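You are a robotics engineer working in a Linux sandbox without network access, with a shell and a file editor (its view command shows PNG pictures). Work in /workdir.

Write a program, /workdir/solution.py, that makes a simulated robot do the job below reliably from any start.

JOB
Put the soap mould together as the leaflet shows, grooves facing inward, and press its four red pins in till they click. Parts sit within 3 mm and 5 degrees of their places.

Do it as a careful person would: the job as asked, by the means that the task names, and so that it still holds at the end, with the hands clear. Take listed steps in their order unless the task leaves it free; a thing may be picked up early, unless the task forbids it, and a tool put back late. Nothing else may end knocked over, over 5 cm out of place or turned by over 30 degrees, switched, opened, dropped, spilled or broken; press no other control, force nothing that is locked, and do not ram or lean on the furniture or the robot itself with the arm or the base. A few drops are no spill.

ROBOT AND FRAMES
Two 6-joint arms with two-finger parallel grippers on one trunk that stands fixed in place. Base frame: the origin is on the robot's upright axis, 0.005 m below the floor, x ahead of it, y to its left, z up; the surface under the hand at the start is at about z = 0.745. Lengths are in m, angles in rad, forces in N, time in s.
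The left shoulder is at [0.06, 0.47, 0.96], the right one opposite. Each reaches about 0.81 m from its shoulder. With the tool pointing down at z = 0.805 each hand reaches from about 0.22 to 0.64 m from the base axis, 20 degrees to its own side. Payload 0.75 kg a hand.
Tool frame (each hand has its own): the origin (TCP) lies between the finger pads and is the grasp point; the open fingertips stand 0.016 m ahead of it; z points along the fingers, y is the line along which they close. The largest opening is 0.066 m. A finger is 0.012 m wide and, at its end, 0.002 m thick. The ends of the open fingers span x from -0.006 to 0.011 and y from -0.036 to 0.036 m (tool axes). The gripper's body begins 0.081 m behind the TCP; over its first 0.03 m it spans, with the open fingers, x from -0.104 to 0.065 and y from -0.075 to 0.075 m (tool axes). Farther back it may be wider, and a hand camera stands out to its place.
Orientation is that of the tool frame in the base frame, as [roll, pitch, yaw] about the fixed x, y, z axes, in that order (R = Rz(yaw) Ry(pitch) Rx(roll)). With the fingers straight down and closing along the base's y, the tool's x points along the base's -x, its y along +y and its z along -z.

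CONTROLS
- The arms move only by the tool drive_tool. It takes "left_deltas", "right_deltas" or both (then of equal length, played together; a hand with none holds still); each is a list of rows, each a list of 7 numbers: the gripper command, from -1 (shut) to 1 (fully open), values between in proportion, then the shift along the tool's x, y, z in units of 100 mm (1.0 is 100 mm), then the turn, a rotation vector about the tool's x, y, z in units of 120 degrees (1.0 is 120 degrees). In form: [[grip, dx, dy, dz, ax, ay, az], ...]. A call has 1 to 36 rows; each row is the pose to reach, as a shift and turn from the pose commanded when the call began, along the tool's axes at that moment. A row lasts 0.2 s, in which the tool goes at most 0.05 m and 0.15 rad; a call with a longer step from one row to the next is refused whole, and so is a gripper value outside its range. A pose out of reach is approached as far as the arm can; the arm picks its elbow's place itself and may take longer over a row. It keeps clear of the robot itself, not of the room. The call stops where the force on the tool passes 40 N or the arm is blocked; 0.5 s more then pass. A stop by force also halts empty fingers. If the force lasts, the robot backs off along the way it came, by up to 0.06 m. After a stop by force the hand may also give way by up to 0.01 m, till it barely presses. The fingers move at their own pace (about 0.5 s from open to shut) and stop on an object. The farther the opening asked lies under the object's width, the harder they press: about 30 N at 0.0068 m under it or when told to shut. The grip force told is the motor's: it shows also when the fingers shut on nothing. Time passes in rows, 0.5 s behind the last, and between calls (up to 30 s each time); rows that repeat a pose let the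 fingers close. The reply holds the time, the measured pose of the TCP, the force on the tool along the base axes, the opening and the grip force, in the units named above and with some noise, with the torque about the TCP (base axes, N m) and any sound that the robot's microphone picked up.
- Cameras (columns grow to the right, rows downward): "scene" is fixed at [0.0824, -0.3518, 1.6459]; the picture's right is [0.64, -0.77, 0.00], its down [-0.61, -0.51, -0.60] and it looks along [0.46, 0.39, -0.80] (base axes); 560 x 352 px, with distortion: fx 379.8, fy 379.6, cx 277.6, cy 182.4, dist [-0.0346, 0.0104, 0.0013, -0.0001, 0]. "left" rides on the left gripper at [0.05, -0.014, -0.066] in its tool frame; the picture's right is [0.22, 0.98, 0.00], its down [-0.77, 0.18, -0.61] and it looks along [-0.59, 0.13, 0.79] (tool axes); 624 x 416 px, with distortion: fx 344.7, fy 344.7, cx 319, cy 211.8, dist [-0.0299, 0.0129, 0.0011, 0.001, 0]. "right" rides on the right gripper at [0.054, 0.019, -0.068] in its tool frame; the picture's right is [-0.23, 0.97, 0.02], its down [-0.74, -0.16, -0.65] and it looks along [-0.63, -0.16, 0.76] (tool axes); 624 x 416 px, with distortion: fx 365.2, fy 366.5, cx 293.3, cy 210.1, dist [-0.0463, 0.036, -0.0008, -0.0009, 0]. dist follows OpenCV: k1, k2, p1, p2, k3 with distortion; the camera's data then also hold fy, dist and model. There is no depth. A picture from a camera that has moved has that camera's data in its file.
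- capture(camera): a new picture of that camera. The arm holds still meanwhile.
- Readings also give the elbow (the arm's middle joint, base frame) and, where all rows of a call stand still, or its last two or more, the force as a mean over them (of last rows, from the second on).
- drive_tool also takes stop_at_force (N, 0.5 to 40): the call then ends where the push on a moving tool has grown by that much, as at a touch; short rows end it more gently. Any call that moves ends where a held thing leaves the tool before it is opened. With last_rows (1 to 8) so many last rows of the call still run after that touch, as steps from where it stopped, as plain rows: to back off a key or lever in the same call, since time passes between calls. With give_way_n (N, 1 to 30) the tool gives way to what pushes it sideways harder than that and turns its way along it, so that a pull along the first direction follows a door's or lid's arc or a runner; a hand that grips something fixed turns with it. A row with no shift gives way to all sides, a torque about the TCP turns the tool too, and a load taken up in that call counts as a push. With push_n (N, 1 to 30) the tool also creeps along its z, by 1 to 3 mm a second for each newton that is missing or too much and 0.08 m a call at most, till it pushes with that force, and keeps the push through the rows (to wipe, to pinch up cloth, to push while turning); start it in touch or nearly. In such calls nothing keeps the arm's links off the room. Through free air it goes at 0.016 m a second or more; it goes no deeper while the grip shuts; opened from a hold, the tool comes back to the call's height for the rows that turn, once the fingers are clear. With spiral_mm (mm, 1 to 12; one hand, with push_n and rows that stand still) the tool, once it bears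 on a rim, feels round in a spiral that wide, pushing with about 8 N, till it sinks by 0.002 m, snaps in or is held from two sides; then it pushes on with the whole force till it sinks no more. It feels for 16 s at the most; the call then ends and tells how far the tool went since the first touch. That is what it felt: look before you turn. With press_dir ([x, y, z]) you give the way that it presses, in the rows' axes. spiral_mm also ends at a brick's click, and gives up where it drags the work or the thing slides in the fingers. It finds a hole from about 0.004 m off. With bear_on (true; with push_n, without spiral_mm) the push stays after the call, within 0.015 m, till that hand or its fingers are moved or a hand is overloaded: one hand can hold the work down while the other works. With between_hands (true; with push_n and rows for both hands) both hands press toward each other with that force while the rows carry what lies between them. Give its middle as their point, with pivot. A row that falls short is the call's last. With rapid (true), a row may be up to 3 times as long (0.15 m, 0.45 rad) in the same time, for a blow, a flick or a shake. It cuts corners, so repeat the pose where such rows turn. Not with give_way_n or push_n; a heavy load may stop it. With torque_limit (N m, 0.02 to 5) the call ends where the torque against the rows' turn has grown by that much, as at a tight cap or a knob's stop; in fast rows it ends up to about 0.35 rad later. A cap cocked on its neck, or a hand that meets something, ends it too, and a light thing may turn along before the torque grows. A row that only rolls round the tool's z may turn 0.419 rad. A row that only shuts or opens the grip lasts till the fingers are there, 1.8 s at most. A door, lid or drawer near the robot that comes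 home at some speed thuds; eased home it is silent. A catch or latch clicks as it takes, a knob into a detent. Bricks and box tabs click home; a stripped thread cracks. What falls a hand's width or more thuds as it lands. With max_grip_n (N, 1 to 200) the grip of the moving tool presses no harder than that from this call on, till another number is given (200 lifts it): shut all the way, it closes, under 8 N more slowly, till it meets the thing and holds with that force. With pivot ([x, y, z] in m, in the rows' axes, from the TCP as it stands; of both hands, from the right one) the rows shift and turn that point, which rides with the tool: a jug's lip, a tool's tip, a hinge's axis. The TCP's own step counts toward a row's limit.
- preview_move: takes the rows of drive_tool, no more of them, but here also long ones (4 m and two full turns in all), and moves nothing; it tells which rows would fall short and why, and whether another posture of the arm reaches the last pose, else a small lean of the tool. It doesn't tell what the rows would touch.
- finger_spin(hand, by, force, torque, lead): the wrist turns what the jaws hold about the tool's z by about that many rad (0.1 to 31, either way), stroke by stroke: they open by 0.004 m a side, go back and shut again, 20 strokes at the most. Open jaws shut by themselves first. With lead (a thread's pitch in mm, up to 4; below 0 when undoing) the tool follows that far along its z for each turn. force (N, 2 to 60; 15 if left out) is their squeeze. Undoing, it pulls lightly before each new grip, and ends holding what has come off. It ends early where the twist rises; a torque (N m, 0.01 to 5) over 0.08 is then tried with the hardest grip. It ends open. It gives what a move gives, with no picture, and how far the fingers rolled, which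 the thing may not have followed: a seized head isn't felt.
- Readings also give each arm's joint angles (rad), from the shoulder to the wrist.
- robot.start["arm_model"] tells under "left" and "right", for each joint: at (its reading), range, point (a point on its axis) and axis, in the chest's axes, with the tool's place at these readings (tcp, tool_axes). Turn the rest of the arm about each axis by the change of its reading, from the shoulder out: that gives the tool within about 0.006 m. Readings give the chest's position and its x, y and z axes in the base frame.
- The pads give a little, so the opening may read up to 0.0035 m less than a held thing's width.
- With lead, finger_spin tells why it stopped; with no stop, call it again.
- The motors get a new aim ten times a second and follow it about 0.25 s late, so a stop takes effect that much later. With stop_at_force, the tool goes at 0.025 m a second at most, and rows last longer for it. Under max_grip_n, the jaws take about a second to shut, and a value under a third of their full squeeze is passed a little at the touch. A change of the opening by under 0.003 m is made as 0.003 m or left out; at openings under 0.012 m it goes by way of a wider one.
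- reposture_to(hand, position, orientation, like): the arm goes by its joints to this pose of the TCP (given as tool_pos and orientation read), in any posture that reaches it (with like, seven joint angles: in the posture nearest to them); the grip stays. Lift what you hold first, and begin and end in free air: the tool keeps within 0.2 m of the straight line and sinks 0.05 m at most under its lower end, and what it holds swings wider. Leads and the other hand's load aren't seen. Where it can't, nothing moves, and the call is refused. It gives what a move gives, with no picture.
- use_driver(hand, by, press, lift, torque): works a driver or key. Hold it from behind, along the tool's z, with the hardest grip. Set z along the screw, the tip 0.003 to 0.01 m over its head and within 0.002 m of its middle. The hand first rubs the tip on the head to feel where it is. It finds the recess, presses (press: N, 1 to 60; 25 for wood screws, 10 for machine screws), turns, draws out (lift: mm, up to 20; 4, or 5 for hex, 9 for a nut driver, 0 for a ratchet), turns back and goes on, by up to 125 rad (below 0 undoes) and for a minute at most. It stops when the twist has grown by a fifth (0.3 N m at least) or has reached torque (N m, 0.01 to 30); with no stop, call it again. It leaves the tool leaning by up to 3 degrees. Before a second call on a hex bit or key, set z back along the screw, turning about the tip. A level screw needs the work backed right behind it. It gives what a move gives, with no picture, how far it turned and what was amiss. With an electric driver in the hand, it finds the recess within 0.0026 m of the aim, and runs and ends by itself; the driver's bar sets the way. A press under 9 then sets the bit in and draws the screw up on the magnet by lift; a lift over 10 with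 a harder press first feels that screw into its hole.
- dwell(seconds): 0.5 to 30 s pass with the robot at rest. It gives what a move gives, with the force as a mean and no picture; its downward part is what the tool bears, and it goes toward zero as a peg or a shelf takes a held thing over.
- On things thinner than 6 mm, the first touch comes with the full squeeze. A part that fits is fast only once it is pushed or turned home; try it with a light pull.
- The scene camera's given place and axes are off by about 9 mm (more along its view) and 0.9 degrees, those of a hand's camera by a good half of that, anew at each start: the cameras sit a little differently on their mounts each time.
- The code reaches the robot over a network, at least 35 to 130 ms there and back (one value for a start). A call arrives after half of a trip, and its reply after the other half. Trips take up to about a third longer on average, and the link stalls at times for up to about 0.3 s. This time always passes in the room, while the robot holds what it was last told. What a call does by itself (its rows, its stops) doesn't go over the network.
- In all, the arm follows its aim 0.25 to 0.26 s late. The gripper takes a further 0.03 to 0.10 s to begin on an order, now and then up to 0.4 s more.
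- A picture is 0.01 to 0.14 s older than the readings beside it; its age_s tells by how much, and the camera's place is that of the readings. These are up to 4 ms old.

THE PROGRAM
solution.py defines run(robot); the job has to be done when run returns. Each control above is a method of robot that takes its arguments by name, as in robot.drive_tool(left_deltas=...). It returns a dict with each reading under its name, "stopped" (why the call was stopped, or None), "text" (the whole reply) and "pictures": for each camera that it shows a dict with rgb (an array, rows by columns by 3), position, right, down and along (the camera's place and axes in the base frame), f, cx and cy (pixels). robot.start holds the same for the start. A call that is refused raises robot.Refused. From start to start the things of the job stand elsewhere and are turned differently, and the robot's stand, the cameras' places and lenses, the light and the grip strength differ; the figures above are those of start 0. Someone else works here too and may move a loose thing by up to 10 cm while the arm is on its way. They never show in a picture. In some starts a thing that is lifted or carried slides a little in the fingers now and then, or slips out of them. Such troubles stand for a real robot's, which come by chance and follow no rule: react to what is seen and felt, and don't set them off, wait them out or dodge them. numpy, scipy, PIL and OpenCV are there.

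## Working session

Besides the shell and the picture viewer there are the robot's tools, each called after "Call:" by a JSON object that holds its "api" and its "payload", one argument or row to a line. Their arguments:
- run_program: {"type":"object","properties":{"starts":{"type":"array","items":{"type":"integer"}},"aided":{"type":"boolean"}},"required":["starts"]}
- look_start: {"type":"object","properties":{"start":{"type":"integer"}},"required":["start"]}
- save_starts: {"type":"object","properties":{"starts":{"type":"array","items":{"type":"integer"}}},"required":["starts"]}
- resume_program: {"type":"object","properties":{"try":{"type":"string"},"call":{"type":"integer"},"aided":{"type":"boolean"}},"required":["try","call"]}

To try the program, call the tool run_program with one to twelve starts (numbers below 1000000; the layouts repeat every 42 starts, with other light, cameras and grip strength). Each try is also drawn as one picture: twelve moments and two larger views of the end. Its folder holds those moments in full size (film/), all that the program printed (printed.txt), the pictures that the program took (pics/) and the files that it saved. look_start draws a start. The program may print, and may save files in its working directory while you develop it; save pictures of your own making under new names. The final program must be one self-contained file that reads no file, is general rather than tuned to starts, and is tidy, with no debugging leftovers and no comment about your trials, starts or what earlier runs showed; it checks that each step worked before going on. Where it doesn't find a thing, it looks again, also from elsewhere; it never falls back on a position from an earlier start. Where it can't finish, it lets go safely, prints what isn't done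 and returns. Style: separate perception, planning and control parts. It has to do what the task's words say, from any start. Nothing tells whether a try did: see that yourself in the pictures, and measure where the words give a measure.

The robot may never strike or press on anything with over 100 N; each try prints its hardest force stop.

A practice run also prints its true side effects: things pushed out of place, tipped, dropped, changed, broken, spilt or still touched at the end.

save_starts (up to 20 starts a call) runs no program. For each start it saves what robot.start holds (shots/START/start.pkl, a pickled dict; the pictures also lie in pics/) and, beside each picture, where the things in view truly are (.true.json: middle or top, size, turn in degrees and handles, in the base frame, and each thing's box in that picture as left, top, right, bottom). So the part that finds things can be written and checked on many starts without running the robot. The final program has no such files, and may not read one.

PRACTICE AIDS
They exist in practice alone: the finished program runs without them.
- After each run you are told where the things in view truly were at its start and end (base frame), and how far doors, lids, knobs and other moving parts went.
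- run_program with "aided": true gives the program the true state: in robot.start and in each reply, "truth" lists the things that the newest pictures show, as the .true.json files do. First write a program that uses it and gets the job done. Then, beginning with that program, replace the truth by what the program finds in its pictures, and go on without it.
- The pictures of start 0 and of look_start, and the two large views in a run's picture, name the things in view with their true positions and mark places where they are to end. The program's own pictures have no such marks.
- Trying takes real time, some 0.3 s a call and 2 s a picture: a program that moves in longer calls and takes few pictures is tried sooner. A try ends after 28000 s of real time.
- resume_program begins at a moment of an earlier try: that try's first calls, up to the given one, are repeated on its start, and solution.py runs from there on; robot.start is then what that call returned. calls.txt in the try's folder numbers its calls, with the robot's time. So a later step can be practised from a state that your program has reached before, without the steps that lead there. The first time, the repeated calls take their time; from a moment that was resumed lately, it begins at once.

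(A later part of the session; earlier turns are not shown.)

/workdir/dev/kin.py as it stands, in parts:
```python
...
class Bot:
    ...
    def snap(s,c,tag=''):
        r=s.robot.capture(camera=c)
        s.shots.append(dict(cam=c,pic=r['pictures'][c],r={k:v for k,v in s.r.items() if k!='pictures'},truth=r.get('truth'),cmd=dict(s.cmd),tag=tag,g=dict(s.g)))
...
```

Call:
{"api": "run_program", "payload": {
  "starts": [0,2,4,5,6,7,8,9,10,13,14,16],
  "aided": true
}}

```text
start 0: the program ran to its end; ended at 1193 s after 1061 calls; force stops 0; side effects: none; picture: runs/024_start0/film.png
truly, at the start (base frame, m): long mould wall middle [0.535, 0.209, 0.766], turned 4.0 degrees; short mould wall middle [0.575, 0.333, 0.766], turned -30.0 degrees; long mould wall middle [0.544, 0.25, 0.766], turned 1.0 degrees; short mould wall middle [0.667, 0.45, 0.766], turned -165.0 degrees; long divider middle [0.552, -0.195, 0.772], turned 165.0 degrees; long divider middle [0.544, -0.223, 0.772], turned 165.0 degrees; short divider middle [0.536, -0.251, 0.772], turned 165.0 degrees; short divider middle [0.529, -0.278, 0.772], turned 165.0 degrees; short divider middle [0.521, -0.306, 0.772], turned 165.0 degrees; short divider middle [0.514, -0.334, 0.772], turned 165.0 degrees; locking pin middle [0.361, 0.232, 0.752], turned -144.0 degrees; locking pin middle [0.392, -0.185, 0.752], turned 157.0 degrees; locking pin middle [0.387, -0.024, 0.752], turned 135.0 degrees; locking pin middle [0.393, -0.276, 0.752], turned -155.0 degrees; pin block middle [0.356, 0.028, 0.761], turned -96.0 degrees; mould base middle [0.535, 0.008, 0.756], turned -92.0 degrees
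truly, at the end (base frame, m): long mould wall middle [0.449, 0.012, 0.783], turned -91.0 degrees; short mould wall middle [0.534, 0.126, 0.783], turned -180.0 degrees; long mould wall middle [0.617, 0.012, 0.783], turned 91.0 degrees; short mould wall middle [0.667, 0.45, 0.766], turned -165.0 degrees; long divider middle [0.552, -0.195, 0.772], turned 165.0 degrees; long divider middle [0.544, -0.223, 0.772], turned 165.0 degrees; short divider middle [0.536, -0.251, 0.772], turned 165.0 degrees; short divider middle [0.529, -0.278, 0.772], turned 165.0 degrees; short divider middle [0.521, -0.306, 0.772], turned 165.0 degrees; short divider middle [0.514, -0.334, 0.772], turned 165.0 degrees; locking pin middle [0.361, 0.232, 0.752], turned -144.0 degrees; locking pin middle [0.392, -0.185, 0.752], turned 157.0 degrees; locking pin middle [0.387, -0.024, 0.752], turned 135.0 degrees; locking pin middle [0.393, -0.276, 0.752], turned -155.0 degrees; divider holder middle [0.533, -0.264, 0.755], turned -105.0 degrees
Setback: the long wall does not sit in its place.
Setback: the short wall does not go in.
Setback: there is no way to put in a long wall.
Setback: there is no way to put in a long wall.
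Setback: the left hand met something.
Not done: 1 of the long walls are not in place.
Not done: 2 of the short walls are not in place.
Not done: 4 of the pins are not in place.
Not done: 2 of the long dividers are not in place.
Not done: 4 of the short dividers are not in place.

start 2: the program ran to its end; ended at 1410 s after 1126 calls; force stops 0; side effects: none; picture: runs/024_start2/film.png
truly, at the start (base frame, m): long mould wall middle [0.409, 0.272, 0.768], turned 8.0 degrees; short mould wall middle [0.324, 0.483, 0.768], turned -148.0 degrees; long mould wall middle [0.416, 0.333, 0.768], turned -1.0 degrees; short mould wall middle [0.246, 0.247, 0.768], turned -80.0 degrees; long divider middle [0.591, -0.102, 0.775], turned 1.0 degrees; long divider middle [0.591, -0.131, 0.775], turned -179.0 degrees; short divider middle [0.592, -0.161, 0.775], turned -179.0 degrees; short divider middle [0.593, -0.19, 0.775], turned -179.0 degrees; short divider middle [0.593, -0.22, 0.775], turned -180.0 degrees; short divider middle [0.594, -0.249, 0.775], turned -179.0 degrees; locking pin middle [0.376, -0.151, 0.754], turned -87.0 degrees; locking pin middle [0.245, 0.094, 0.754], turned -140.0 degrees; locking pin middle [0.412, -0.169, 0.754], turned 76.0 degrees; locking pin middle [0.383, 0.238, 0.754], turned 74.0 degrees; pin block middle [0.299, 0.044, 0.764], turned -76.0 degrees; mould base middle [0.459, 0.083, 0.758], turned -76.0 degrees
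truly, at the end (base frame, m): long mould wall middle [0.541, 0.103, 0.786], turned 104.0 degrees; short mould wall middle [0.432, 0.196, 0.786], turned -166.0 degrees; long mould wall middle [0.378, 0.063, 0.786], turned -76.0 degrees; short mould wall middle [0.488, -0.03, 0.786], turned 14.0 degrees; long divider middle [0.435, 0.077, 0.789], turned 104.0 degrees; long divider middle [0.485, 0.089, 0.789], turned -76.0 degrees; short divider middle [0.465, 0.062, 0.789], turned -166.0 degrees; short divider middle [0.444, 0.147, 0.789], turned 14.0 degrees; short divider middle [0.476, 0.019, 0.789], turned -166.0 degrees; short divider middle [0.455, 0.105, 0.789], turned 14.0 degrees; locking pin middle [0.569, -0.01, 0.791], turned -132.0 degrees; locking pin middle [0.513, 0.217, 0.791], turned -59.0 degrees; locking pin middle [0.405, -0.05, 0.791], turned -67.0 degrees; locking pin middle [0.35, 0.176, 0.791], turned 54.0 degrees
Setback: the left arm cannot reach that far.
Setback: the short divider is not where it was.
The mould is put together and its pins are pressed home.

start 4: the program ran to its end; ended at 1384 s after 1044 calls; force stops 1, the hardest at 40 N; side effects: none; picture: runs/024_start4/film.png
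truly, at the start (base frame, m): long mould wall middle [0.487, 0.187, 0.764], turned -14.0 degrees; short mould wall middle [0.556, 0.275, 0.764], turned -16.0 degrees; long mould wall middle [0.536, 0.244, 0.764], turned 165.0 degrees; short mould wall middle [0.526, 0.41, 0.764], turned 106.0 degrees; long divider middle [0.522, -0.264, 0.77], turned 2.0 degrees; long divider middle [0.523, -0.292, 0.77], turned -178.0 degrees; short divider middle [0.524, -0.32, 0.77], turned -178.0 degrees; short divider middle [0.525, -0.348, 0.77], turned -178.0 degrees; short divider middle [0.526, -0.376, 0.77], turned -178.0 degrees; short divider middle [0.527, -0.405, 0.77], turned -178.0 degrees; locking pin middle [0.378, 0.099, 0.751], turned -159.0 degrees; locking pin middle [0.319, -0.062, 0.751], turned 4.0 degrees; locking pin middle [0.301, -0.146, 0.751], turned -149.0 degrees; locking pin middle [0.348, -0.224, 0.751], turned -66.0 degrees; pin block middle [0.329, 0.031, 0.759], turned -94.0 degrees; divider holder middle [0.525, -0.334, 0.753], turned -88.0 degrees
truly, at the end (base frame, m): long mould wall middle [0.42, -0.005, 0.781], turned -99.0 degrees; short mould wall middle [0.517, 0.094, 0.781], turned 171.0 degrees; long mould wall middle [0.58, -0.029, 0.781], turned 81.0 degrees; short mould wall middle [0.483, -0.128, 0.781], turned -9.0 degrees; long divider middle [0.476, -0.013, 0.783], turned 81.0 degrees; long divider middle [0.525, -0.02, 0.783], turned -99.0 degrees; short divider middle [0.524, -0.32, 0.77], turned -178.0 degrees; short divider middle [0.525, -0.348, 0.77], turned -178.0 degrees; short divider middle [0.526, -0.376, 0.77], turned -178.0 degrees; short divider middle [0.527, -0.404, 0.77], turned -178.0 degrees; locking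 pin middle [0.597, 0.081, 0.785], turned 115.0 degrees; locking pin middle [0.404, -0.115, 0.786], turned -174.0 degrees; locking pin middle [0.563, -0.14, 0.785], turned -105.0 degrees; locking pin middle [0.437, 0.106, 0.785], turned -162.0 degrees; divider holder middle [0.525, -0.334, 0.753], turned -88.0 degrees
Setback: the right arm cannot reach that far.
Setback: the right arm cannot reach that far.
Setback: the right arm cannot reach that far.
Setback: the long divider cannot be made out in the right hand.
Setback: the long divider cannot be made out in the right hand.
Setback: the long divider cannot be made out in the right hand.
Setback: the long divider cannot be made out in the right hand.
Setback: the long divider cannot be made out in the right hand.
Setback: the long divider cannot be made out in the right hand.
Setback: the long divider cannot be made out in the right hand.
Not done: 1 of the long dividers are not in place.
Not done: 4 of the short dividers are not in place.

start 5: the program ran to its end; ended at 767 s after 827 calls; force stops 0; side effects: none; picture: runs/024_start5/film.png
truly, at the start (base frame, m): long mould wall middle [0.555, 0.402, 0.763], turned 161.0 degrees; short mould wall middle [0.631, 0.137, 0.763], turned 156.0 degrees; long mould wall middle [0.581, 0.212, 0.763], turned -3.0 degrees; short mould wall middle [0.64, 0.28, 0.763], turned 152.0 degrees; long divider middle [0.523, -0.255, 0.77], turned -45.0 degrees; long divider middle [0.502, -0.276, 0.77], turned 135.0 degrees; short divider middle [0.482, -0.297, 0.77], turned 135.0 degrees; short divider middle [0.461, -0.317, 0.77], turned 135.0 degrees; short divider middle [0.44, -0.338, 0.77], turned 135.0 degrees; short divider middle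 [0.419, -0.359, 0.77], turned -44.0 degrees; locking pin middle [0.301, -0.061, 0.749], turned 127.0 degrees; locking pin middle [0.399, 0.199, 0.749], turned -110.0 degrees; locking pin middle [0.303, -0.163, 0.75], turned 118.0 degrees; locking pin middle [0.309, -0.275, 0.75], turned -138.0 degrees; pin block middle [0.336, -0.039, 0.759], turned -100.0 degrees; divider holder middle [0.471, -0.307, 0.752], turned -135.0 degrees
truly, at the end (base frame, m): long mould wall middle [0.577, -0.001, 0.782], turned 81.0 degrees; short mould wall middle [0.631, 0.137, 0.763], turned 156.0 degrees; long mould wall middle [0.407, 0.003, 0.782], turned -99.0 degrees; short mould wall middle [0.507, 0.105, 0.793], turned 171.0 degrees; long divider middle [0.523, -0.255, 0.77], turned -45.0 degrees; long divider middle [0.502, -0.276, 0.77], turned 135.0 degrees; short divider middle [0.482, -0.297, 0.77], turned 135.0 degrees; short divider middle [0.461, -0.317, 0.77], turned 135.0 degrees; short divider middle [0.44, -0.338, 0.77], turned 135.0 degrees; short divider middle [0.419, -0.359, 0.77], turned -44.0 degrees; locking pin middle [0.399, 0.199, 0.749], turned -110.0 degrees; locking pin middle [0.309, -0.275, 0.75], turned -138.0 degrees; divider holder middle [0.471, -0.307, 0.752], turned -135.0 degrees
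Setback: the short wall does not go in.
Setback: the long wall does not sit in its place.
Setback: the left arm cannot reach that far.
Setback: the left arm cannot reach that far.
Not done: 2 of the long walls are not in place.
Not done: 2 of the short walls are not in place.
Not done: 4 of the pins are not in place.
Not done: 2 of the long dividers are not in place.
Not done: 4 of the short dividers are not in place.

start 6: the program ran to its end; ended at 964 s after 670 calls; force stops 0; side effects: none; picture: runs/024_start6/film.png
truly, at the start (base frame, m): long mould wall middle [0.437, 0.296, 0.753], turned -8.0 degrees; short mould wall middle [0.481, 0.39, 0.753], turned -149.0 degrees; long mould wall middle [0.434, 0.238, 0.753], turned -14.0 degrees; short mould wall middle [0.48, 0.113, 0.753], turned -7.0 degrees; long divider middle [0.393, -0.284, 0.76], turned 136.0 degrees; long divider middle [0.373, -0.304, 0.76], turned 136.0 degrees; short divider middle [0.354, -0.325, 0.76], turned 136.0 degrees; short divider middle [0.334, -0.345, 0.76], turned 136.0 degrees; short divider middle [0.315, -0.366, 0.76], turned 136.0 degrees; short divider middle [0.295, -0.386, 0.76], turned 136.0 degrees; locking pin middle [0.257, 0.098, 0.74], turned -102.0 degrees; locking pin middle [0.199, -0.244, 0.74], turned -156.0 degrees; locking pin middle [0.29, 0.183, 0.74], turned -171.0 degrees; locking pin middle [0.209, -0.009, 0.74], turned -171.0 degrees; pin block middle [0.248, -0.027, 0.75], turned -101.0 degrees; mould base middle [0.41, -0.059, 0.743], turned -101.0 degrees
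truly, at the end (base frame, m): long mould wall middle [0.489, -0.074, 0.77], turned 79.0 degrees; short mould wall middle [0.388, -0.169, 0.77], turned -11.0 degrees; long mould wall middle [0.33, -0.044, 0.77], turned -101.0 degrees; short mould wall middle [0.431, 0.052, 0.77], turned 169.0 degrees; long divider middle [0.393, -0.284, 0.76], turned 136.0 degrees; long divider middle [0.373, -0.304, 0.76], turned 136.0 degrees; short divider middle [0.354, -0.325, 0.76], turned 136.0 degrees; short divider middle [0.334, -0.345, 0.76], turned 136.0 degrees; short divider middle [0.315, -0.366, 0.76], turned 136.0 degrees; short divider middle [0.295, -0.386, 0.76], turned 136.0 degrees; locking pin middle [0.308, -0.154, 0.775], turned 158.0 degrees; locking pin middle [0.468, -0.185, 0.775], turned 139.0 degrees; locking pin middle [0.351, 0.067, 0.775], turned 69.0 degrees; locking pin middle [0.209, -0.009, 0.74], turned -171.0 degrees; divider holder middle [0.344, -0.335, 0.742], turned -134.0 degrees
Setback: there is no way to put in a pin.
Setback: there is no way to put in a pin.
Setback: there is no way to put in a pin.
Setback: there is no way to put in a pin.
Not done: 1 of the pins are not in place.
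Not done: 2 of the long dividers are not in place.
Not done: 4 of the short dividers are not in place.

start 7: the program ran to its end; ended at 1362 s after 1193 calls; force stops 0; side effects: none; picture: runs/024_start7/film.png
truly, at the start (base frame, m): long mould wall middle [0.485, 0.362, 0.77], turned -4.0 degrees; short mould wall middle [0.481, 0.254, 0.77], turned 14.0 degrees; long mould wall middle [0.485, 0.308, 0.77], turned 3.0 degrees; short mould wall middle [0.561, 0.524, 0.77], turned 76.0 degrees; long divider middle [0.536, -0.181, 0.776], turned 143.0 degrees; long divider middle [0.518, -0.205, 0.776], turned 143.0 degrees; short divider middle [0.5, -0.228, 0.776], turned 143.0 degrees; short divider middle [0.482, -0.252, 0.776], turned 143.0 degrees; short divider middle [0.465, -0.275, 0.776], turned 143.0 degrees; short divider middle [0.447, -0.299, 0.776], turned 143.0 degrees; locking pin middle [0.311, 0.294, 0.756], turned -72.0 degrees; locking pin middle [0.313, 0.195, 0.756], turned -162.0 degrees; locking pin middle [0.326, -0.039, 0.756], turned -70.0 degrees; locking pin middle [0.369, -0.183, 0.756], turned -138.0 degrees; pin block middle [0.313, 0.059, 0.765], turned -91.0 degrees; divider holder middle [0.491, -0.24, 0.758], turned -127.0 degrees
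truly, at the end (base frame, m): long mould wall middle [0.563, 0.055, 0.788], turned 89.0 degrees; short mould wall middle [0.481, 0.173, 0.788], turned 179.0 degrees; long mould wall middle [0.394, 0.058, 0.788], turned -91.0 degrees; short mould wall middle [0.477, -0.06, 0.788], turned -1.0 degrees; long divider middle [0.453, 0.057, 0.79], turned -91.0 degrees; long divider middle [0.505, 0.056, 0.79], turned -91.0 degrees; short divider middle [0.478, -0.01, 0.79], turned -1.0 degrees; short divider middle [0.48, 0.078, 0.79], turned -1.0 degrees; short divider middle [0.479, 0.034, 0.79], turned 179.0 degrees; short divider middle [0.48, 0.123, 0.79], turned 179.0 degrees; locking pin middle [0.565, 0.172, 0.792], turned 111.0 degrees; locking pin middle [0.392, -0.059, 0.792], turned -124.0 degrees; locking pin middle [0.396, 0.175, 0.792], turned -34.0 degrees; divider holder middle [0.49, -0.243, 0.758], turned -128.0 degrees; pin block middle [0.313, 0.061, 0.765], turned -91.0 degrees
Setback: the left arm cannot reach that far.
The mould is put together and its pins are pressed home.

start 8: the program ran to its end; ended at 1662 s after 1325 calls; force stops 1, the hardest at 41 N; side effects: none; picture: runs/024_start8/film.png
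truly, at the start (base frame, m): long mould wall middle [0.451, 0.496, 0.757], turned 178.0 degrees; short mould wall middle [0.45, 0.304, 0.757], turned 14.0 degrees; long mould wall middle [0.4, 0.351, 0.757], turned 13.0 degrees; short mould wall middle [0.514, 0.438, 0.757], turned 12.0 degrees; long divider middle [0.565, -0.198, 0.763], turned 147.0 degrees; long divider middle [0.55, -0.221, 0.763], turned 147.0 degrees; short divider middle [0.535, -0.245, 0.763], turned 147.0 degrees; short divider middle [0.52, -0.268, 0.763], turned 147.0 degrees; short divider middle [0.504, -0.291, 0.763], turned 147.0 degrees; short divider middle [0.489, -0.315, 0.763], turned 147.0 degrees; locking pin middle [0.427, -0.09, 0.744], turned -118.0 degrees; locking pin middle [0.351, -0.245, 0.744], turned 68.0 degrees; locking pin middle [0.364, -0.185, 0.744], turned -67.0 degrees; mould base middle [0.461, 0.075, 0.748], turned -89.0 degrees; pin block middle [0.29, 0.064, 0.753], turned -87.0 degrees; divider holder middle [0.527, -0.256, 0.746], turned -123.0 degrees
truly, at the end (base frame, m): long mould wall middle [0.381, 0.073, 0.774], turned -89.0 degrees; short mould wall middle [0.463, -0.036, 0.774], turned 1.0 degrees; long mould wall middle [0.542, 0.076, 0.774], turned 91.0 degrees; short mould wall middle [0.46, 0.185, 0.774], turned -179.0 degrees; long divider middle [0.486, 0.075, 0.777], turned -89.0 degrees; long divider middle [0.437, 0.074, 0.777], turned -89.0 degrees; short divider middle [0.46, 0.137, 0.777], turned 1.0 degrees; short divider middle [0.463, 0.012, 0.777], turned -179.0 degrees; short divider middle [0.461, 0.095, 0.777], turned 1.0 degrees; short divider middle [0.462, 0.054, 0.777], turned -179.0 degrees; locking pin middle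 [0.54, 0.187, 0.779], turned 134.0 degrees; locking pin middle [0.383, -0.037, 0.779], turned 178.0 degrees; locking pin middle [0.543, -0.035, 0.779], turned -113.0 degrees; locking pin middle [0.38, 0.185, 0.779], turned 30.0 degrees; divider holder middle [0.525, -0.26, 0.746], turned -123.0 degrees; pin block middle [0.29, 0.064, 0.753], turned -87.0 degrees
Setback: the pin does not sit in its place.
Setback: the left arm cannot reach that far.
Setback: the long divider cannot be made out in the right hand.
Setback: the long divider cannot be made out in the right hand.
Setback: the long divider cannot be made out in the right hand.
Setback: the long divider cannot be made out in the right hand.
Setback: the short divider does not sit in its place.
The mould is put together and its pins are pressed home.

start 9: the program ran to its end; ended at 1265 s after 872 calls; force stops 2, the hardest at 40 N; side effects: none; picture: runs/024_start9/film.png
truly, at the start (base frame, m): long mould wall middle [0.493, 0.2, 0.769], turned -2.0 degrees; short mould wall middle [0.421, 0.311, 0.769], turned 2.0 degrees; long mould wall middle [0.489, 0.236, 0.769], turned -3.0 degrees; short mould wall middle [0.608, 0.439, 0.769], turned -113.0 degrees; long divider middle [0.516, -0.257, 0.775], turned -164.0 degrees; long divider middle [0.524, -0.284, 0.775], turned -164.0 degrees; short divider middle [0.531, -0.311, 0.775], turned 15.0 degrees; short divider middle [0.539, -0.338, 0.775], turned -164.0 degrees; short divider middle [0.546, -0.365, 0.775], turned -164.0 degrees; short divider middle [0.554, -0.392, 0.775], turned 16.0 degrees; locking pin middle [0.313, 0.02, 0.756], turned 136.0 degrees; locking pin middle [0.321, 0.179, 0.756], turned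 105.0 degrees; locking pin middle [0.369, 0.084, 0.756], turned 165.0 degrees; locking pin middle [0.333, -0.133, 0.756], turned -76.0 degrees; pin block middle [0.347, -0.02, 0.765], turned -88.0 degrees; mould base middle [0.534, -0.02, 0.76], turned -100.0 degrees
truly, at the end (base frame, m): long mould wall middle [0.457, -0.004, 0.786], turned -100.0 degrees; short mould wall middle [0.555, 0.091, 0.786], turned 170.0 degrees; long mould wall middle [0.615, -0.032, 0.786], turned 80.0 degrees; short mould wall middle [0.517, -0.128, 0.786], turned -10.0 degrees; long divider middle [0.56, -0.023, 0.788], turned -100.0 degrees; long divider middle [0.513, -0.013, 0.788], turned -100.0 degrees; short divider middle [0.531, -0.311, 0.775], turned 15.0 degrees; short divider middle [0.539, -0.338, 0.775], turned -164.0 degrees; short divider middle [0.546, -0.365, 0.775], turned -164.0 degrees; short divider middle [0.554, -0.392, 0.775], turned 17.0 degrees; locking pin middle [0.476, 0.105, 0.791], turned 71.0 degrees; locking pin middle [0.634, 0.077, 0.79], turned 113.0 degrees; locking pin middle [0.596, -0.142, 0.79], turned -162.0 degrees; locking pin middle [0.437, -0.114, 0.791], turned 133.0 degrees; divider holder middle [0.535, -0.325, 0.758], turned -74.0 degrees
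Setback: the long wall slipped out of the left hand.
Setback: the left arm cannot reach that far.
Setback: the long divider cannot be made out in the right hand.
Setback: the long divider cannot be made out in the right hand.
Setback: the long divider cannot be made out in the right hand.
Setback: the long divider cannot be made out in the right hand.
Not done: 2 of the long dividers are not in place.
Not done: 4 of the short dividers are not in place.

start 10: the program ran to its end; ended at 1565 s after 1165 calls; force stops 0; side effects: none; picture: runs/024_start10/film.png
truly, at the start (base frame, m): long mould wall middle [0.418, 0.32, 0.771], turned 5.0 degrees; short mould wall middle [0.35, 0.467, 0.771], turned -177.0 degrees; long mould wall middle [0.364, 0.582, 0.771], turned 0.0 degrees; short mould wall middle [0.456, 0.412, 0.771], turned 36.0 degrees; long divider middle [0.474, -0.067, 0.778], turned -165.0 degrees; long divider middle [0.482, -0.096, 0.778], turned -165.0 degrees; short divider middle [0.489, -0.124, 0.778], turned -165.0 degrees; short divider middle [0.496, -0.152, 0.778], turned -165.0 degrees; short divider middle [0.504, -0.18, 0.778], turned -165.0 degrees; short divider middle [0.511, -0.208, 0.778], turned 15.0 degrees; locking pin middle [0.238, 0.296, 0.757], turned 56.0 degrees; locking pin middle [0.284, 0.202, 0.757], turned 142.0 degrees; locking pin middle [0.284, 0.26, 0.757], turned 68.0 degrees; locking pin middle [0.269, 0.362, 0.757], turned 167.0 degrees; divider holder middle [0.493, -0.138, 0.76], turned -75.0 degrees; pin block middle [0.287, 0.1, 0.766], turned -80.0 degrees
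truly, at the end (base frame, m): long mould wall middle [0.531, 0.144, 0.789], turned 100.0 degrees; short mould wall middle [0.47, 0.016, 0.789], turned 10.0 degrees; long mould wall middle [0.367, 0.114, 0.789], turned -80.0 degrees; short mould wall middle [0.429, 0.243, 0.789], turned -170.0 degrees; long divider middle [0.425, 0.124, 0.791], turned -80.0 degrees; long divider middle [0.475, 0.134, 0.791], turned -80.0 degrees; short divider middle [0.462, 0.065, 0.791], turned -170.0 degrees; short divider middle [0.438, 0.194, 0.791], turned 10.0 degrees; short divider middle [0.454, 0.108, 0.791], turned 10.0 degrees; short divider middle [0.447, 0.15, 0.791], turned -170.0 degrees; locking pin middle [0.551, 0.031, 0.793], turned 125.0 degrees; locking pin middle [0.387, 0.001, 0.793], turned -165.0 degrees; locking pin middle [0.51, 0.258, 0.793], turned -135.0 degrees; locking pin middle [0.346, 0.228, 0.793], turned 14.0 degrees; pin block middle [0.287, 0.1, 0.766], turned -80.0 degrees; mould base middle [0.449, 0.129, 0.761], turned -80.0 degrees
Setback: the left arm finds no free way.
Setback: the long divider cannot be made out in the right hand.
Setback: the long divider cannot be made out in the right hand.
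The mould is put together and its pins are pressed home.

start 13: the program ran to its end; ended at 1631 s after 1522 calls; force stops 0; side effects: none; picture: runs/024_start13/film.png
truly, at the start (base frame, m): long mould wall middle [0.548, 0.304, 0.762], turned -2.0 degrees; short mould wall middle [0.53, 0.254, 0.762], turned -1.0 degrees; long mould wall middle [0.536, 0.196, 0.762], turned 0.0 degrees; short mould wall middle [0.489, 0.395, 0.762], turned 154.0 degrees; long divider middle [0.46, -0.259, 0.768], turned -168.0 degrees; long divider middle [0.466, -0.288, 0.768], turned -168.0 degrees; short divider middle [0.472, -0.317, 0.768], turned -168.0 degrees; short divider middle [0.478, -0.346, 0.768], turned -168.0 degrees; short divider middle [0.484, -0.375, 0.768], turned -168.0 degrees; short divider middle [0.49, -0.405, 0.768], turned -168.0 degrees; locking pin middle [0.361, 0.203, 0.747], turned -152.0 degrees; locking pin middle [0.363, -0.191, 0.747], turned 142.0 degrees; locking pin middle [0.335, 0.116, 0.747], turned 118.0 degrees; locking pin middle [0.311, -0.031, 0.747], turned 154.0 degrees; pin block middle [0.35, 0.012, 0.757], turned -92.0 degrees; mould base middle [0.535, -0.006, 0.751], turned -101.0 degrees
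truly, at the end (base frame, m): long mould wall middle [0.615, -0.026, 0.779], turned 80.0 degrees; short mould wall middle [0.553, 0.106, 0.779], turned 170.0 degrees; long mould wall middle [0.447, 0.005, 0.779], turned -100.0 degrees; short mould wall middle [0.51, -0.127, 0.779], turned -10.0 degrees; long divider middle [0.506, -0.006, 0.782], turned 80.0 degrees; long divider middle [0.557, -0.015, 0.782], turned 80.0 degrees; short divider middle [0.472, -0.317, 0.768], turned -168.0 degrees; short divider middle [0.478, -0.346, 0.768], turned -168.0 degrees; short divider middle [0.484, -0.375, 0.768], turned -168.0 degrees; short divider middle [0.49, -0.404, 0.768], turned -168.0 degrees; locking pin middle [0.636, 0.09, 0.785], turned 115.0 degrees; locking pin middle [0.594, -0.142, 0.785], turned -137.0 degrees; locking pin middle [0.468, 0.121, 0.785], turned 70.0 degrees; locking pin middle [0.426, -0.111, 0.785], turned 71.0 degrees; divider holder middle [0.475, -0.331, 0.75], turned -78.0 degrees
Setback: the left arm cannot reach that far.
Setback: the pin slipped out of the left hand.
Setback: the long divider cannot be made out in the right hand.
Setback: the long divider slipped out of the right hand.
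Setback: the long divider cannot be made out in the right hand.
Setback: the long divider cannot be made out in the right hand.
Setback: there is no way to put in a long divider.
Not done: 2 of the long dividers are not in place.
Not done: 4 of the short dividers are not in place.

start 14: the program ran to its end; ended at 221 s after 150 calls; force stops 0; side effects: none; picture: runs/024_start14/film.png
truly, at the start (base frame, m): long mould wall middle [0.494, 0.453, 0.762], turned -178.0 degrees; short mould wall middle [0.487, 0.509, 0.762], turned 1.0 degrees; long mould wall middle [0.532, 0.34, 0.762], turned 7.0 degrees; short mould wall middle [0.436, 0.41, 0.762], turned -175.0 degrees; long divider middle [0.614, -0.111, 0.768], turned 156.0 degrees; long divider middle [0.602, -0.138, 0.768], turned 156.0 degrees; short divider middle [0.59, -0.165, 0.768], turned 156.0 degrees; short divider middle [0.579, -0.191, 0.768], turned 156.0 degrees; short divider middle [0.567, -0.218, 0.768], turned 156.0 degrees; short divider middle [0.555, -0.244, 0.768], turned 156.0 degrees; locking pin middle [0.324, -0.043, 0.748], turned 143.0 degrees; locking pin middle [0.417, -0.19, 0.748], turned -103.0 degrees; locking pin middle [0.353, 0.329, 0.748], turned 159.0 degrees; locking pin middle [0.363, 0.234, 0.748], turned 68.0 degrees; pin block middle [0.355, 0.092, 0.757], turned -88.0 degrees; mould base middle [0.52, 0.099, 0.752], turned -88.0 degrees
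truly, at the end (base frame, m): long mould wall middle [0.494, 0.453, 0.762], turned -178.0 degrees; short mould wall middle [0.487, 0.509, 0.762], turned 1.0 degrees; long mould wall middle [0.605, 0.103, 0.779], turned 93.0 degrees; short mould wall middle [0.436, 0.41, 0.762], turned -175.0 degrees; long divider middle [0.602, -0.138, 0.768], turned 156.0 degrees; short divider middle [0.59, -0.165, 0.768], turned 156.0 degrees; short divider middle [0.567, -0.218, 0.768], turned 156.0 degrees; short divider middle [0.555, -0.244, 0.768], turned 156.0 degrees; locking pin middle [0.324, -0.043, 0.748], turned 143.0 degrees; locking pin middle [0.417, -0.19, 0.748], turned -103.0 degrees; locking pin middle [0.353, 0.329, 0.748], turned 159.0 degrees; locking pin middle [0.363, 0.234, 0.748], turned 68.0 degrees; mould base middle [0.52, 0.099, 0.752], turned -88.0 degrees; pin block middle [0.355, 0.092, 0.757], turned -88.0 degrees; soap mould leaflet middle [0.829, 0.045, 0.88], turned -86.0 degrees
.py", line 2494, in perform
    self.skills.inspect(part)
    ~~~~~~~~~~~~~~~~~~~^^^^^^
  File "solution.py", line 2306, in inspect
    found = find_seated(views, bench, part) > POOR
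            ~~~~~~~~~~~^^^^^^^^^^^^^^^^^^^^
  File "solution.py", line 1325, in find_seated
    for part.pose in (part.pose, *bench.seat_pose(part.kind, part.seat) @ ways):
                                  ~~~~~~~~~~~~~~~^^^^^^^^^^^^^^^^^^^^^^
  File "solution.py", line 533, in seat_pose
    local = SEATS[kind][index]
            ~~~~~~~~~~~^^^^^^^
TypeError: list indices must be integers or slices, not NoneType

start 16: the program ran to its end; ended at 1512 s after 1207 calls; force stops 0; side effects: none; picture: runs/024_start16/film.png
truly, at the start (base frame, m): long mould wall middle [0.544, 0.25, 0.768], turned 11.0 degrees; short mould wall middle [0.411, 0.481, 0.768], turned 15.0 degrees; long mould wall middle [0.396, 0.273, 0.768], turned -164.0 degrees; short mould wall middle [0.487, 0.352, 0.768], turned 1.0 degrees; long divider middle [0.549, -0.201, 0.774], turned -170.0 degrees; long divider middle [0.568, -0.227, 0.774], turned -171.0 degrees; short divider middle [0.559, -0.257, 0.774], turned -170.0 degrees; short divider middle [0.564, -0.286, 0.774], turned -170.0 degrees; short divider middle [0.569, -0.314, 0.774], turned -170.0 degrees; short divider middle [0.573, -0.342, 0.774], turned -170.0 degrees; locking pin middle [0.362, -0.037, 0.773], turned 145.0 degrees; locking pin middle [0.337, 0.161, 0.754], turned -83.0 degrees; locking pin middle [0.319, 0.099, 0.754], turned 126.0 degrees; locking pin middle [0.353, -0.147, 0.754], turned -46.0 degrees; pin block middle [0.329, -0.03, 0.763], turned -79.0 degrees; mould base middle [0.502, 0.026, 0.758], turned -81.0 degrees
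truly, at the end (base frame, m): long mould wall middle [0.421, 0.013, 0.785], turned -81.0 degrees; short mould wall middle [0.52, -0.086, 0.785], turned 9.0 degrees; long mould wall middle [0.583, 0.039, 0.785], turned 99.0 degrees; short mould wall middle [0.484, 0.138, 0.785], turned -171.0 degrees; long divider middle [0.527, 0.03, 0.787], turned -81.0 degrees; long divider middle [0.477, 0.022, 0.787], turned -81.0 degrees; short divider middle [0.499, 0.047, 0.787], turned -171.0 degrees; short divider middle [0.512, -0.037, 0.787], turned -171.0 degrees; short divider middle [0.506, 0.005, 0.787], turned -171.0 degrees; short divider middle [0.491, 0.09, 0.787], turned 9.0 degrees; locking pin middle [0.601, -0.073, 0.789], turned -9.0 degrees; locking pin middle [0.565, 0.151, 0.791], turned -167.0 degrees; locking pin middle [0.403, 0.125, 0.789], turned -137.0 degrees; locking pin middle [0.439, -0.099, 0.789], turned 135.0 degrees; divider holder middle [0.562, -0.273, 0.756], turned -80.0 degrees
Setback: the left arm finds no free way.
Setback: the right arm cannot reach that far.
Setback: the right arm cannot reach that far.
Setback: the right arm cannot reach that far.
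Setback: the long divider cannot be made out in the left hand.
Setback: the short divider does not sit in its place.
The mould is put together and its pins are pressed home.
```

```bash
cd /workdir && cat > tools/ov.sh <<'E'
#!/bin/bash
# ov.sh RUN : one line per start
for r in runs/$1_*; do echo -n "${r#runs/}: "; grep -E "ROUTE|THROUGH|SETBACK|snap|CRASH|END|thud|force" $r/notes.txt | sed -E 's/^ *([0-9]+) +[0-9.]+ +/\1 /; s/^[0-9]+ THROUGH .* attempt (.*)/\1/; s/^([0-9]+) ROUTE ([0-9]+)\.. (.)[a-z]* ?(.)[a-z]* pick (.).*/|\1 \3\4\2\5/; s/^[0-9]+ ROUTE .* hand over.*/>/; s/^[0-9]+ ROUTE .* put down.*/_/; s/^[0-9]+ ROUTE .* fit . (.).*/#\1:/; s/^([0-9]+) SETBACK (the |there is )?(.*)/[\1 \3]/; s/^.*heard: snap.*/*/; s/^([0-9]+) .*thud.*/(\1 thud)/; s/^([0-9]+) TEXT.*force.*/(\1 F)/; s/cannot be made out in the/unseen/; s/long divider/ld/; s/short divider/sd/; s/ arm cannot reach that far/ reach/; s/END cpu ([0-9]+).* real ([0-9]+).*/END \1 \2/' | tr '\n' ' '; echo; done
E
chmod +x tools/ov.sh; tools/ov.sh 024
```

```text
024_start0: |80 lw10L > #0: 0 [167 long wall does not sit in its place] |197 lw0L #1: 0 |249 sw0L #1: 0 [828 short wall does not go in] |882 lw1L #1: 0 [944 no way to put in a long wall] [998 no way to put in a long wall] |1052 lw14L [1058 left hand met something] 1061 END 238 1712 
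024_start10: |79 lw0L #0: 0 |144 lw0L #1: 0 |186 sw0L #1: 0 0 1 |258 sw0L #0: 0 0 0 |334 pn0L #2: 0 * |390 pn6L [392 left arm finds no free way] |448 pn7L _ |465 pn0L #0: 0 * |528 pn5L _ |549 pn0L #1: 0 * |606 pn11L > #3: 0 * |678 ld5R > #0: 0 |761 ld3R #1: [775 ld unseen right hand] #1: [783 ld unseen right hand] > #1: 0 |867 sd3R #3: 0 0 |942 sd6R > #0: 0 0 |1003 sd6R > #2: 0 0 |1075 sd6R > #1: 0 0 1165 END 250 2288 
024_start13: |79 lw7L > #0: 1 |185 lw0L #1: 0 |243 sw1L #1: 0 3 1 |475 sw6L > #0: 0 6 6 |952 pn0L #0: 0 * |1017 pn3R #1: 0 * |1072 pn5L _ |1094 pn0L #2: [1109 left reach] #2: 0 * |1163 pn6L [1174 pin slipped out of the left hand] |1204 pn6L > #3: 0 * |1280 ld2R #0: [1292 ld unseen right hand] #0: 0 |1376 ld1R [1384 ld slipped out of the right hand] |1414 ld1R #1: [1427 ld unseen right hand] #1: 0 [1466 ld unseen right hand] [1520 no way to put in a ld] 1522 END 235 2820 
024_start14: |81 lw3L #0: 0 150 CRASH Traceback (most recent call last): 150 END 39 344 
024_start16: |79 lw1L #0: 0 |119 lw0L #1: [128 left arm finds no free way] #1: 0 |167 sw0L #1: 0 0 0 |232 sw5L > #0: 0 0 0 |311 pn0R #1: [324 right reach] #3: [333 right reach] _ |347 pn0R #1: 0 * |406 pn0R #3: [467 right reach] #3: 0 * |539 pn1L #0: 0 * |610 pn6L _ |628 pn0L #2: 0 * |691 ld5R > #0: [716 ld unseen left hand] #0: 0 |767 ld1R #1: 0 |833 sd1R #2: 1 0 |939 sd0R #3: 0 0 [1018 sd does not sit in its place] |1048 sd6R #1: 0 0 |1120 sd7R > #0: 0 0 1207 END 226 2498 
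024_start2: |79 lw0L #0: 0 |122 lw0L #1: 0 |165 sw0L #1: 0 0 0 |223 sw5L > #0: 0 0 0 |310 pn0R #1: 0 * |371 pn1R #3: 0 * |427 pn4L #2: 0 * |493 pn7R > #0: [519 left reach] #0: 0 * |577 ld5R #1: 0 |629 ld5R > #0: 0 |691 sd1R #3: 0 0 |779 sd2R [781 sd is not where it was] |811 sd3R #2: 1 0 |926 sd5R > #0: 1 0 |1021 sd6R > #1: 0 0 1126 END 191 2240 
024_start4: |79 lw6L > #0: 0 |161 lw0L #1: 0 |221 sw1L #1: 0 1 1 |356 sw5L > #0: 0 1 1 |553 pn0L #0: 0 * |619 pn0R #1: 0 * |687 pn1R (697 F) #2: [703 right reach] #3: [712 right reach] _ |725 pn2R #3: [739 right reach] #2: 0 * |804 pn12R #3: 0 * |874 ld1R #0: [886 ld unseen right hand] #0: [894 ld unseen right hand] #0: [902 ld unseen right hand] > #1: 0 |965 ld1R #0: [978 ld unseen right hand] #0: [986 ld unseen right hand] #0: [994 ld unseen right hand] #0: 0 [1042 ld unseen right hand] 1044 END 186 2050 
024_start5: |79 lw6L > #0: 0 |158 lw0L #1: 0 |198 sw0L #1: 0 [674 short wall does not go in] |704 lw8L #1: 2 [825 long wall does not sit in its place] [825 left reach] [825 left reach] 827 END 86 1240 
024_start6: |81 lw5L #0: 0 |124 lw0L #1: 0 |175 sw0L #1: 0 0 0 |242 sw5L > #0: 0 0 0 |315 pn0R #1: 0 * |374 pn1L #2: 0 * |432 pn6L > #3: 0 * [518 no way to put in a pin] [578 no way to put in a pin] [638 no way to put in a pin] [668 no way to put in a pin] 670 END 166 1332 
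024_start7: |79 lw1L #0: 0 |138 lw0L #1: 0 |178 sw0L #1: 0 0 0 |254 sw3L #0: 1 0 0 |400 pn0R #1: 0 * |458 pn1L #0: 0 * |518 pn5L > #3: 0 * |600 pn13R > #2: [623 left reach] #2: 0 * |686 ld1R #0: 0 |781 ld1R #1: 0 |851 sd0R #3: 0 0 |927 sd2R #2: 0 0 |1021 sd5R > #0: 0 0 |1102 sd5R > #1: 0 0 1193 END 177 2413 
024_start8: |80 lw0L #0: 0 |129 lw0L #1: 1 |195 sw0L #1: 0 0 0 |269 sw2L #0: 0 0 0 |348 pn0R #1: 0 * |426 pn1R #3: 0 * |484 pn3L #0: 2 (588 F) [594 pin does not sit in its place] |624 pn2L #2: 0 * |688 pn6R > #0: [714 left reach] #0: 0 * |771 ld2R #0: [783 ld unseen right hand] #1: [791 ld unseen right hand] #0: 0 |836 ld1R #1: [852 ld unseen right hand] #1: [860 ld unseen right hand] #1: 0 |925 sd1R #3: 0 0 |998 sd3R #2: 1 0 |1124 sd5R > #1: 0 0 [1223 sd does not sit in its place] |1253 sd5R > #0: 0 0 1325 END 208 2495 
024_start9: |79 lw7L [90 long wall slipped out of the left hand] |120 lw7L > #0: 0 |194 lw0L #1: 0 |254 sw0L #1: 0 0 0 |321 sw5L > #0: 0 0 0 |406 pn0R #3: 0 * |464 pn1L #0: 0 * |522 pn4L #2: [537 left reach] #2: 0 * |596 pn5L > #1: 0 * (677 F) |678 ld2R #0: [693 ld unseen right hand] #0: 0 [735 ld unseen right hand] |789 ld2R #1: [802 ld unseen right hand] #1: 0 (861 F) [869 ld unseen right hand] 872 END 199 1820 
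```

```bash
cd /workdir && export OPENBLAS_NUM_THREADS=1 && cat dev/show.py && sed -n '/^def cast_rays/,/^def move_together/p' src/d_vision.py; grep -h " load " runs/024_start4/notes.txt | awk '$1>880' | cut -c1-90 | head -30; python dev/show.py runs/024_start4 886 994
```

```text
"""show.py run call... [raw] : draws kept views"""
from load import *
d=sys.argv[1];ims=[]
zoom=int(os.environ.get('Z',1))
for c in sys.argv[2:]:
    if not c.isdigit():continue
    f=glob.glob(f'{d}/k_{int(c):04d}_*')[0];views,part,parts=undump(f)[:3]
    for v in views:
        im=draw(v,[] if 'raw' in sys.argv else parts if 'all' in sys.argv else [part],parts,zoom)
        if zoom>1:
            u,w=(v.project(part.middle)[0]*zoom).astype(int);u=np.clip(u-312,0,im.shape[1]-624);w=np.clip(w-208,0,im.shape[0]-416);im=im[w:w+416,u:u+624]
        ims.append(im)
mont(ims,'/workdir/tmp/a.png',2,1.0)
def cast_rays(eye, rays, parts):
    """How far each ray goes till it meets a part, and the tone expected there."""
    reach, tones = np.full(len(rays), np.inf), np.tile(TONES[MATERIAL["mat"]], (len(rays), 1))
    for part in parts:
        shape, axes = part.shape, part.pose[:3, :3]
        origin, local = (eye - part.pose[:3, 3]) @ axes / part.scale, rays @ axes / part.scale + 1e-12
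        near = np.nonzero(box_entry(origin, local, shape.low, shape.high)[0] < reach)[0]
        if not len(near):
            continue
        entry, by_axis = box_entry(origin, local[near, None], shape.boxes[:, 0], shape.boxes[:, 1])
        first = np.nonzero(entry.min(1) < reach[near])[0]
        box, hit = entry[first].argmin(1), near[first]
        reach[hit], axis = entry[first, box], by_axis[first, box].argmax(1)
        level = origin[axis] + local[hit, axis] * reach[hit]
        recessed = (level > shape.low[axis] + 1e-4) & (level < shape.high[axis] - 1e-4)
        tones[hit] = TONES[shape.materials[box]]
        tones[hit, 0] -= (np.abs(axes[2, axis]) < 0.6) * (0.5 + 0.35 * recessed)
    return reach, tones


class Trace:
    """A part's visible edge samples in one view, with the picture's edges found across them."""

    def __init__(self, view, part, scene, radius):
        self.view, self.part, self.radius = view, part, radius
        eye = view.pose[:3, 3]
        blockers = [p for p in scene if p is not part] + ([] if part.kind == "pin" else [part])
        rows = part.shape.outline(apply(inverse(part.pose), eye) / part.scale)
        points = apply(part.pose, rows[:, :3] * part.scale)
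        pixels, depth = view.project(points)
        tangents, rays = rows[:, 3:6] @ part.pose[:3, :3].T, unit(points - eye)
        across = np.cross(tangents, rays)
        keep = np.nonzero(view.shows(pixels) & (depth > 0.02) & (length(across) > 0.25))[0]
        if len(keep):
            keep = keep[cast_rays(eye, rays[keep], blockers)[0] > length(points[keep] - eye) - 0.6 * MM]
        self.count = len(keep)
        if not self.count:
            return
        rows, points, rays, across = rows[keep], points[keep], rays[keep], across[keep]
        aside = unit(across) * 1.5 / view.focal[0]
        left, right = np.split(cast_rays(eye, np.r_[rays + aside, rays - aside], blockers)[1], 2)
        paint = rows[:, 7].astype(int)
        left[paint != UNPAINTED] = TONES[paint[paint != UNPAINTED]]
        self.local, self.origin = rows[:, :3], pixels[keep]
        self.weight = rows[:, 6] * length(across) * (length(left - right) > 0.05)
        along = unit(view.project(points + 1e-4 * tangents[keep])[0] - self.origin)
        coarseness = np.maximum(part.shape.softness * view.focal[0] / depth[keep, None], 1)
        self.normal = along[:, ::-1] * [1, -1] / coarseness
        self.find_edges(along * coarseness, left[:, None], right[:, None])

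    def find_edges(self, along, left, right):
        """Rates colour steps across each sample by how well they agree with the expected step."""
        steps = span(self.radius + 2, 0.5)
        line = self.origin[:, None] + along[:, None, ::-1] * [1, -1] * steps[:, None]
        profile = sum(self.view.colours(line + k * along[:, None]) for k in (-0.8, 0, 0.8)) / 3
        after, before = (profile[:, 4:] + profile[:, 3:-1]) / 2, (profile[:, :-4] + profile[:, 1:-3]) / 2
        change = (2 * (after - before) / (after + before + 24)) @ OPPONENT.T
        size = length(change) + 1e-6
        expected, least = left - right, 0.0
        if self.part.kind == "pin":  # it is glossy, and may show against anything
            expected, least = (left - tone(before)) * [0.25, 1, 1], 0.25
        agreement = np.clip(((change * unit(expected)).sum(2) / size - 0.1) / 0.6, least, 1)
        response = agreement * size ** 2 / (size ** 2 + 0.01) * self.view.shows(line[:, 2:-2])
        self.response = response[:, 1:-1]
        slope = length(after - before)
        a, b, c = slope[:, :-2], slope[:, 1:-1], slope[:, 2:]
        peak = (b > a) & (b >= c)
        place = np.where(peak, steps[3:-3] + 0.25 * (a - c) / np.minimum(a - 2 * b + c, -1e-6), 999)
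        best = np.argsort(-self.response * peak, axis=1)[:, :4]
        self.strength = np.take_along_axis(self.response * peak, best, 1)
        self.place = np.take_along_axis(place, best, 1)

    def match(self, width):
        """Pairs each sample with an edge; gives the misses in pixels and how much each counts."""
        view = self.view
        self.points = apply(self.part.pose, self.local * self.part.scale)
        pixels, depth = view.project(self.points)
        misses = ((pixels - self.origin) * self.normal).sum(1)[:, None] - self.place
        belief = self.strength * np.exp(-0.5 * np.minimum((misses / width) ** 2, 60))
        best = np.arange(self.count), belief.argmax(1)
        slant = (self.points - view.pose[:3, 3]) @ view.pose[:3, :2] / depth[:, None]
        pull = np.c_[self.normal, -(self.normal * slant).sum(1)] * (view.focal[0] / depth)[:, None]
        self.pull = pull @ view.pose[:3, :3].T
        return misses[best], self.weight * belief[best] ** 2 / (belief.sum(1) + 0.05)

    def slopes(self, pivot):
        """How the last misses change when the part moves by a twist about the pivot."""
        return np.c_[self.pull, np.cross(self.points - pivot, self.pull)]


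def trace_all(views, parts, scene, radius):
    traces = (Trace(view, part, scene, radius) for view in views for part in parts)
    return [trace for trace in traces if trace.count]


@dataclass
class Fit:
    """How well the pictures bear out a fit."""
    traces: list
    information: np.ndarray  # from the pictures alone, on the twists of the groups, then the views

    def evidence(self, *parts, width=1.0):
        """The weight of the edge samples that were found, and of all that should show."""
        traces = [t for t in self.traces if not parts or t.part in parts]
        return sum(t.match(width)[1].sum() for t in traces), sum(t.weight.sum() for t in traces)

    def quality(self, *parts):
        found, expected = self.evidence(*parts)
        return found / (expected + 15)


def fit(views, scene, groups=(), fixed=(), passes=FINE, slack=CAMERA_SLACK):
    """Adjusts the views' poses and those of some groups of parts until the edges agree.

    A group is a list of parts that move as one, with the covariance of its first part's twist.
    The fixed parts only serve to place the cameras; the scene's parts may hide others.
    """
    slot = {part: k for k, (parts, _) in enumerate(groups) for part in parts}
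    movers = [parts[0] for parts, _ in groups] + list(views)
    homes = [parts[0].pose for parts, _ in groups] + [view.reckoned for view in views]
    priors = np.linalg.inv([covariance for _, covariance in groups] + [spread(*slack)] * len(views))
    blocks = np.arange(6 * len(movers)).reshape(-1, 6)
    for radius, widths in passes:
        traces = trace_all(views, [*slot, *fixed], scene, radius)
        for width in widths:
            normal, push = np.zeros((blocks.size, blocks.size)), np.zeros(blocks.size)
            for trace in traces:
                miss, weight = trace.match(width)
                slopes, block = -trace.slopes(trace.view.pose[:3, 3]), blocks[movers.index(trace.view)]
                if trace.part in slot:
                    k = slot[trace.part]
                    slopes, block = np.c_[slopes, trace.slopes(movers[k].pose[:3, 3])], np.r_[block, blocks[k]]
                weighted = slopes.T * weight / width ** 2
                normal[np.ix_(block, block)] += weighted @ slopes
                push[block] -= weighted @ miss
            information = normal.copy()
            strays = offset(np.array([mover.pose for mover in movers]), np.array(homes))
            for block, prior, stray in zip(blocks, priors, strays):
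                normal[np.ix_(block, block)] += prior
                push[block] -= prior @ stray
            twists = np.linalg.solve(normal, push).reshape(-1, 6)
            for (parts, _), twist in zip(groups, twists):
                move_together(parts, nudge(parts[0].pose, twist))
            for view, twist in zip(views, twists[len(groups):]):
                view.pose = nudge(view.pose, twist)
    return Fit(traces, information)


def move_together(parts, pose):
 886 1107.2  load 0.110 0.180 [-9.0 -0.0 7.4 0.7 340.8 0.4] 2.300
 894 1129.6  load 0.129 0.129 [-1.0 0.1 0.9 -1.2 -2.6 -7.0] 2.300
 902 1149.9  load 0.173 0.173 [-1.0 -0.2 0.3 -11.5 -4.7 -6.2] 2.300
 910 1169.3  load 0.463 0.463 [-0.8 0.0 -0.1 -4.0 -0.9 -4.1] 2.300
 912 1176.9  load 0.471 0.471 [-0.0 0.0 0.2 -1.6 1.3 -4.2] 2.300
 923 1200.1  load 0.587 0.587 [-0.1 -0.4 -0.2 10.4 -1.4 3.7] 2.200
 926 1202.2  load 0.471 0.471 [-0.5 0.1 -0.3 0.3 0.9 0.1] 2.200
 932 1206.3  load 0.362 0.362 [-0.5 -0.1 -0.2 1.2 1.6 0.8] 2.200
 936 1211.6  load 0.417 0.417 [-0.3 0.2 -0.2 -1.2 1.1 -2.7] 2.200
 946 1222.0  load 0.447 0.447 [-0.1 0.2 -0.3 6.4 -7.2 1.8] 2.300
 951 1227.4  load 0.382 0.382 [-0.3 0.1 -0.4 0.2 -3.5 -0.1] 2.200
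 958 1234.1  load 0.367 0.367 [-0.7 0.1 -0.2 2.1 3.0 2.8] 2.200
 978 1273.5  load 0.156 0.156 [0.0 0.1 -1.2 -0.5 -1.1 -1.6] 2.300
 986 1294.7  load 0.107 0.181 [-19.3 -0.1 -8.6 -6.8 474.0 -2.6] 2.300
 994 1314.9  load 0.056 0.159 [6.5 0.1 -2.1 2.6 126.0 2.2] 2.300
1003 1339.8  load 0.536 0.536 [-0.1 0.0 -0.6 -1.5 8.9 -3.4] 2.300
1006 1341.7  load 0.570 0.570 [0.2 0.1 -0.1 0.4 1.6 -0.8] 2.300
1013 1347.2  load 0.565 0.565 [0.2 -0.1 -0.3 0.1 -1.0 -0.2] 2.300
1016 1348.6  load 0.558 0.558 [-0.1 0.1 -0.5 1.5 2.8 1.9] 2.300
1021 1351.8  load 0.566 0.566 [-0.1 -0.1 -0.4 0.1 1.1 0.1] 2.300
1025 1354.3  load 0.549 0.549 [0.2 0.2 -0.7 3.5 -13.1 2.3] 2.300
1028 1355.6  load 0.451 0.451 [-0.3 -0.0 -0.3 -1.0 -4.6 -0.8] 2.300
1040 1365.8  load 0.256 0.256 [-4.5 0.3 0.4 -3.7 31.5 1.6] 2.300
```

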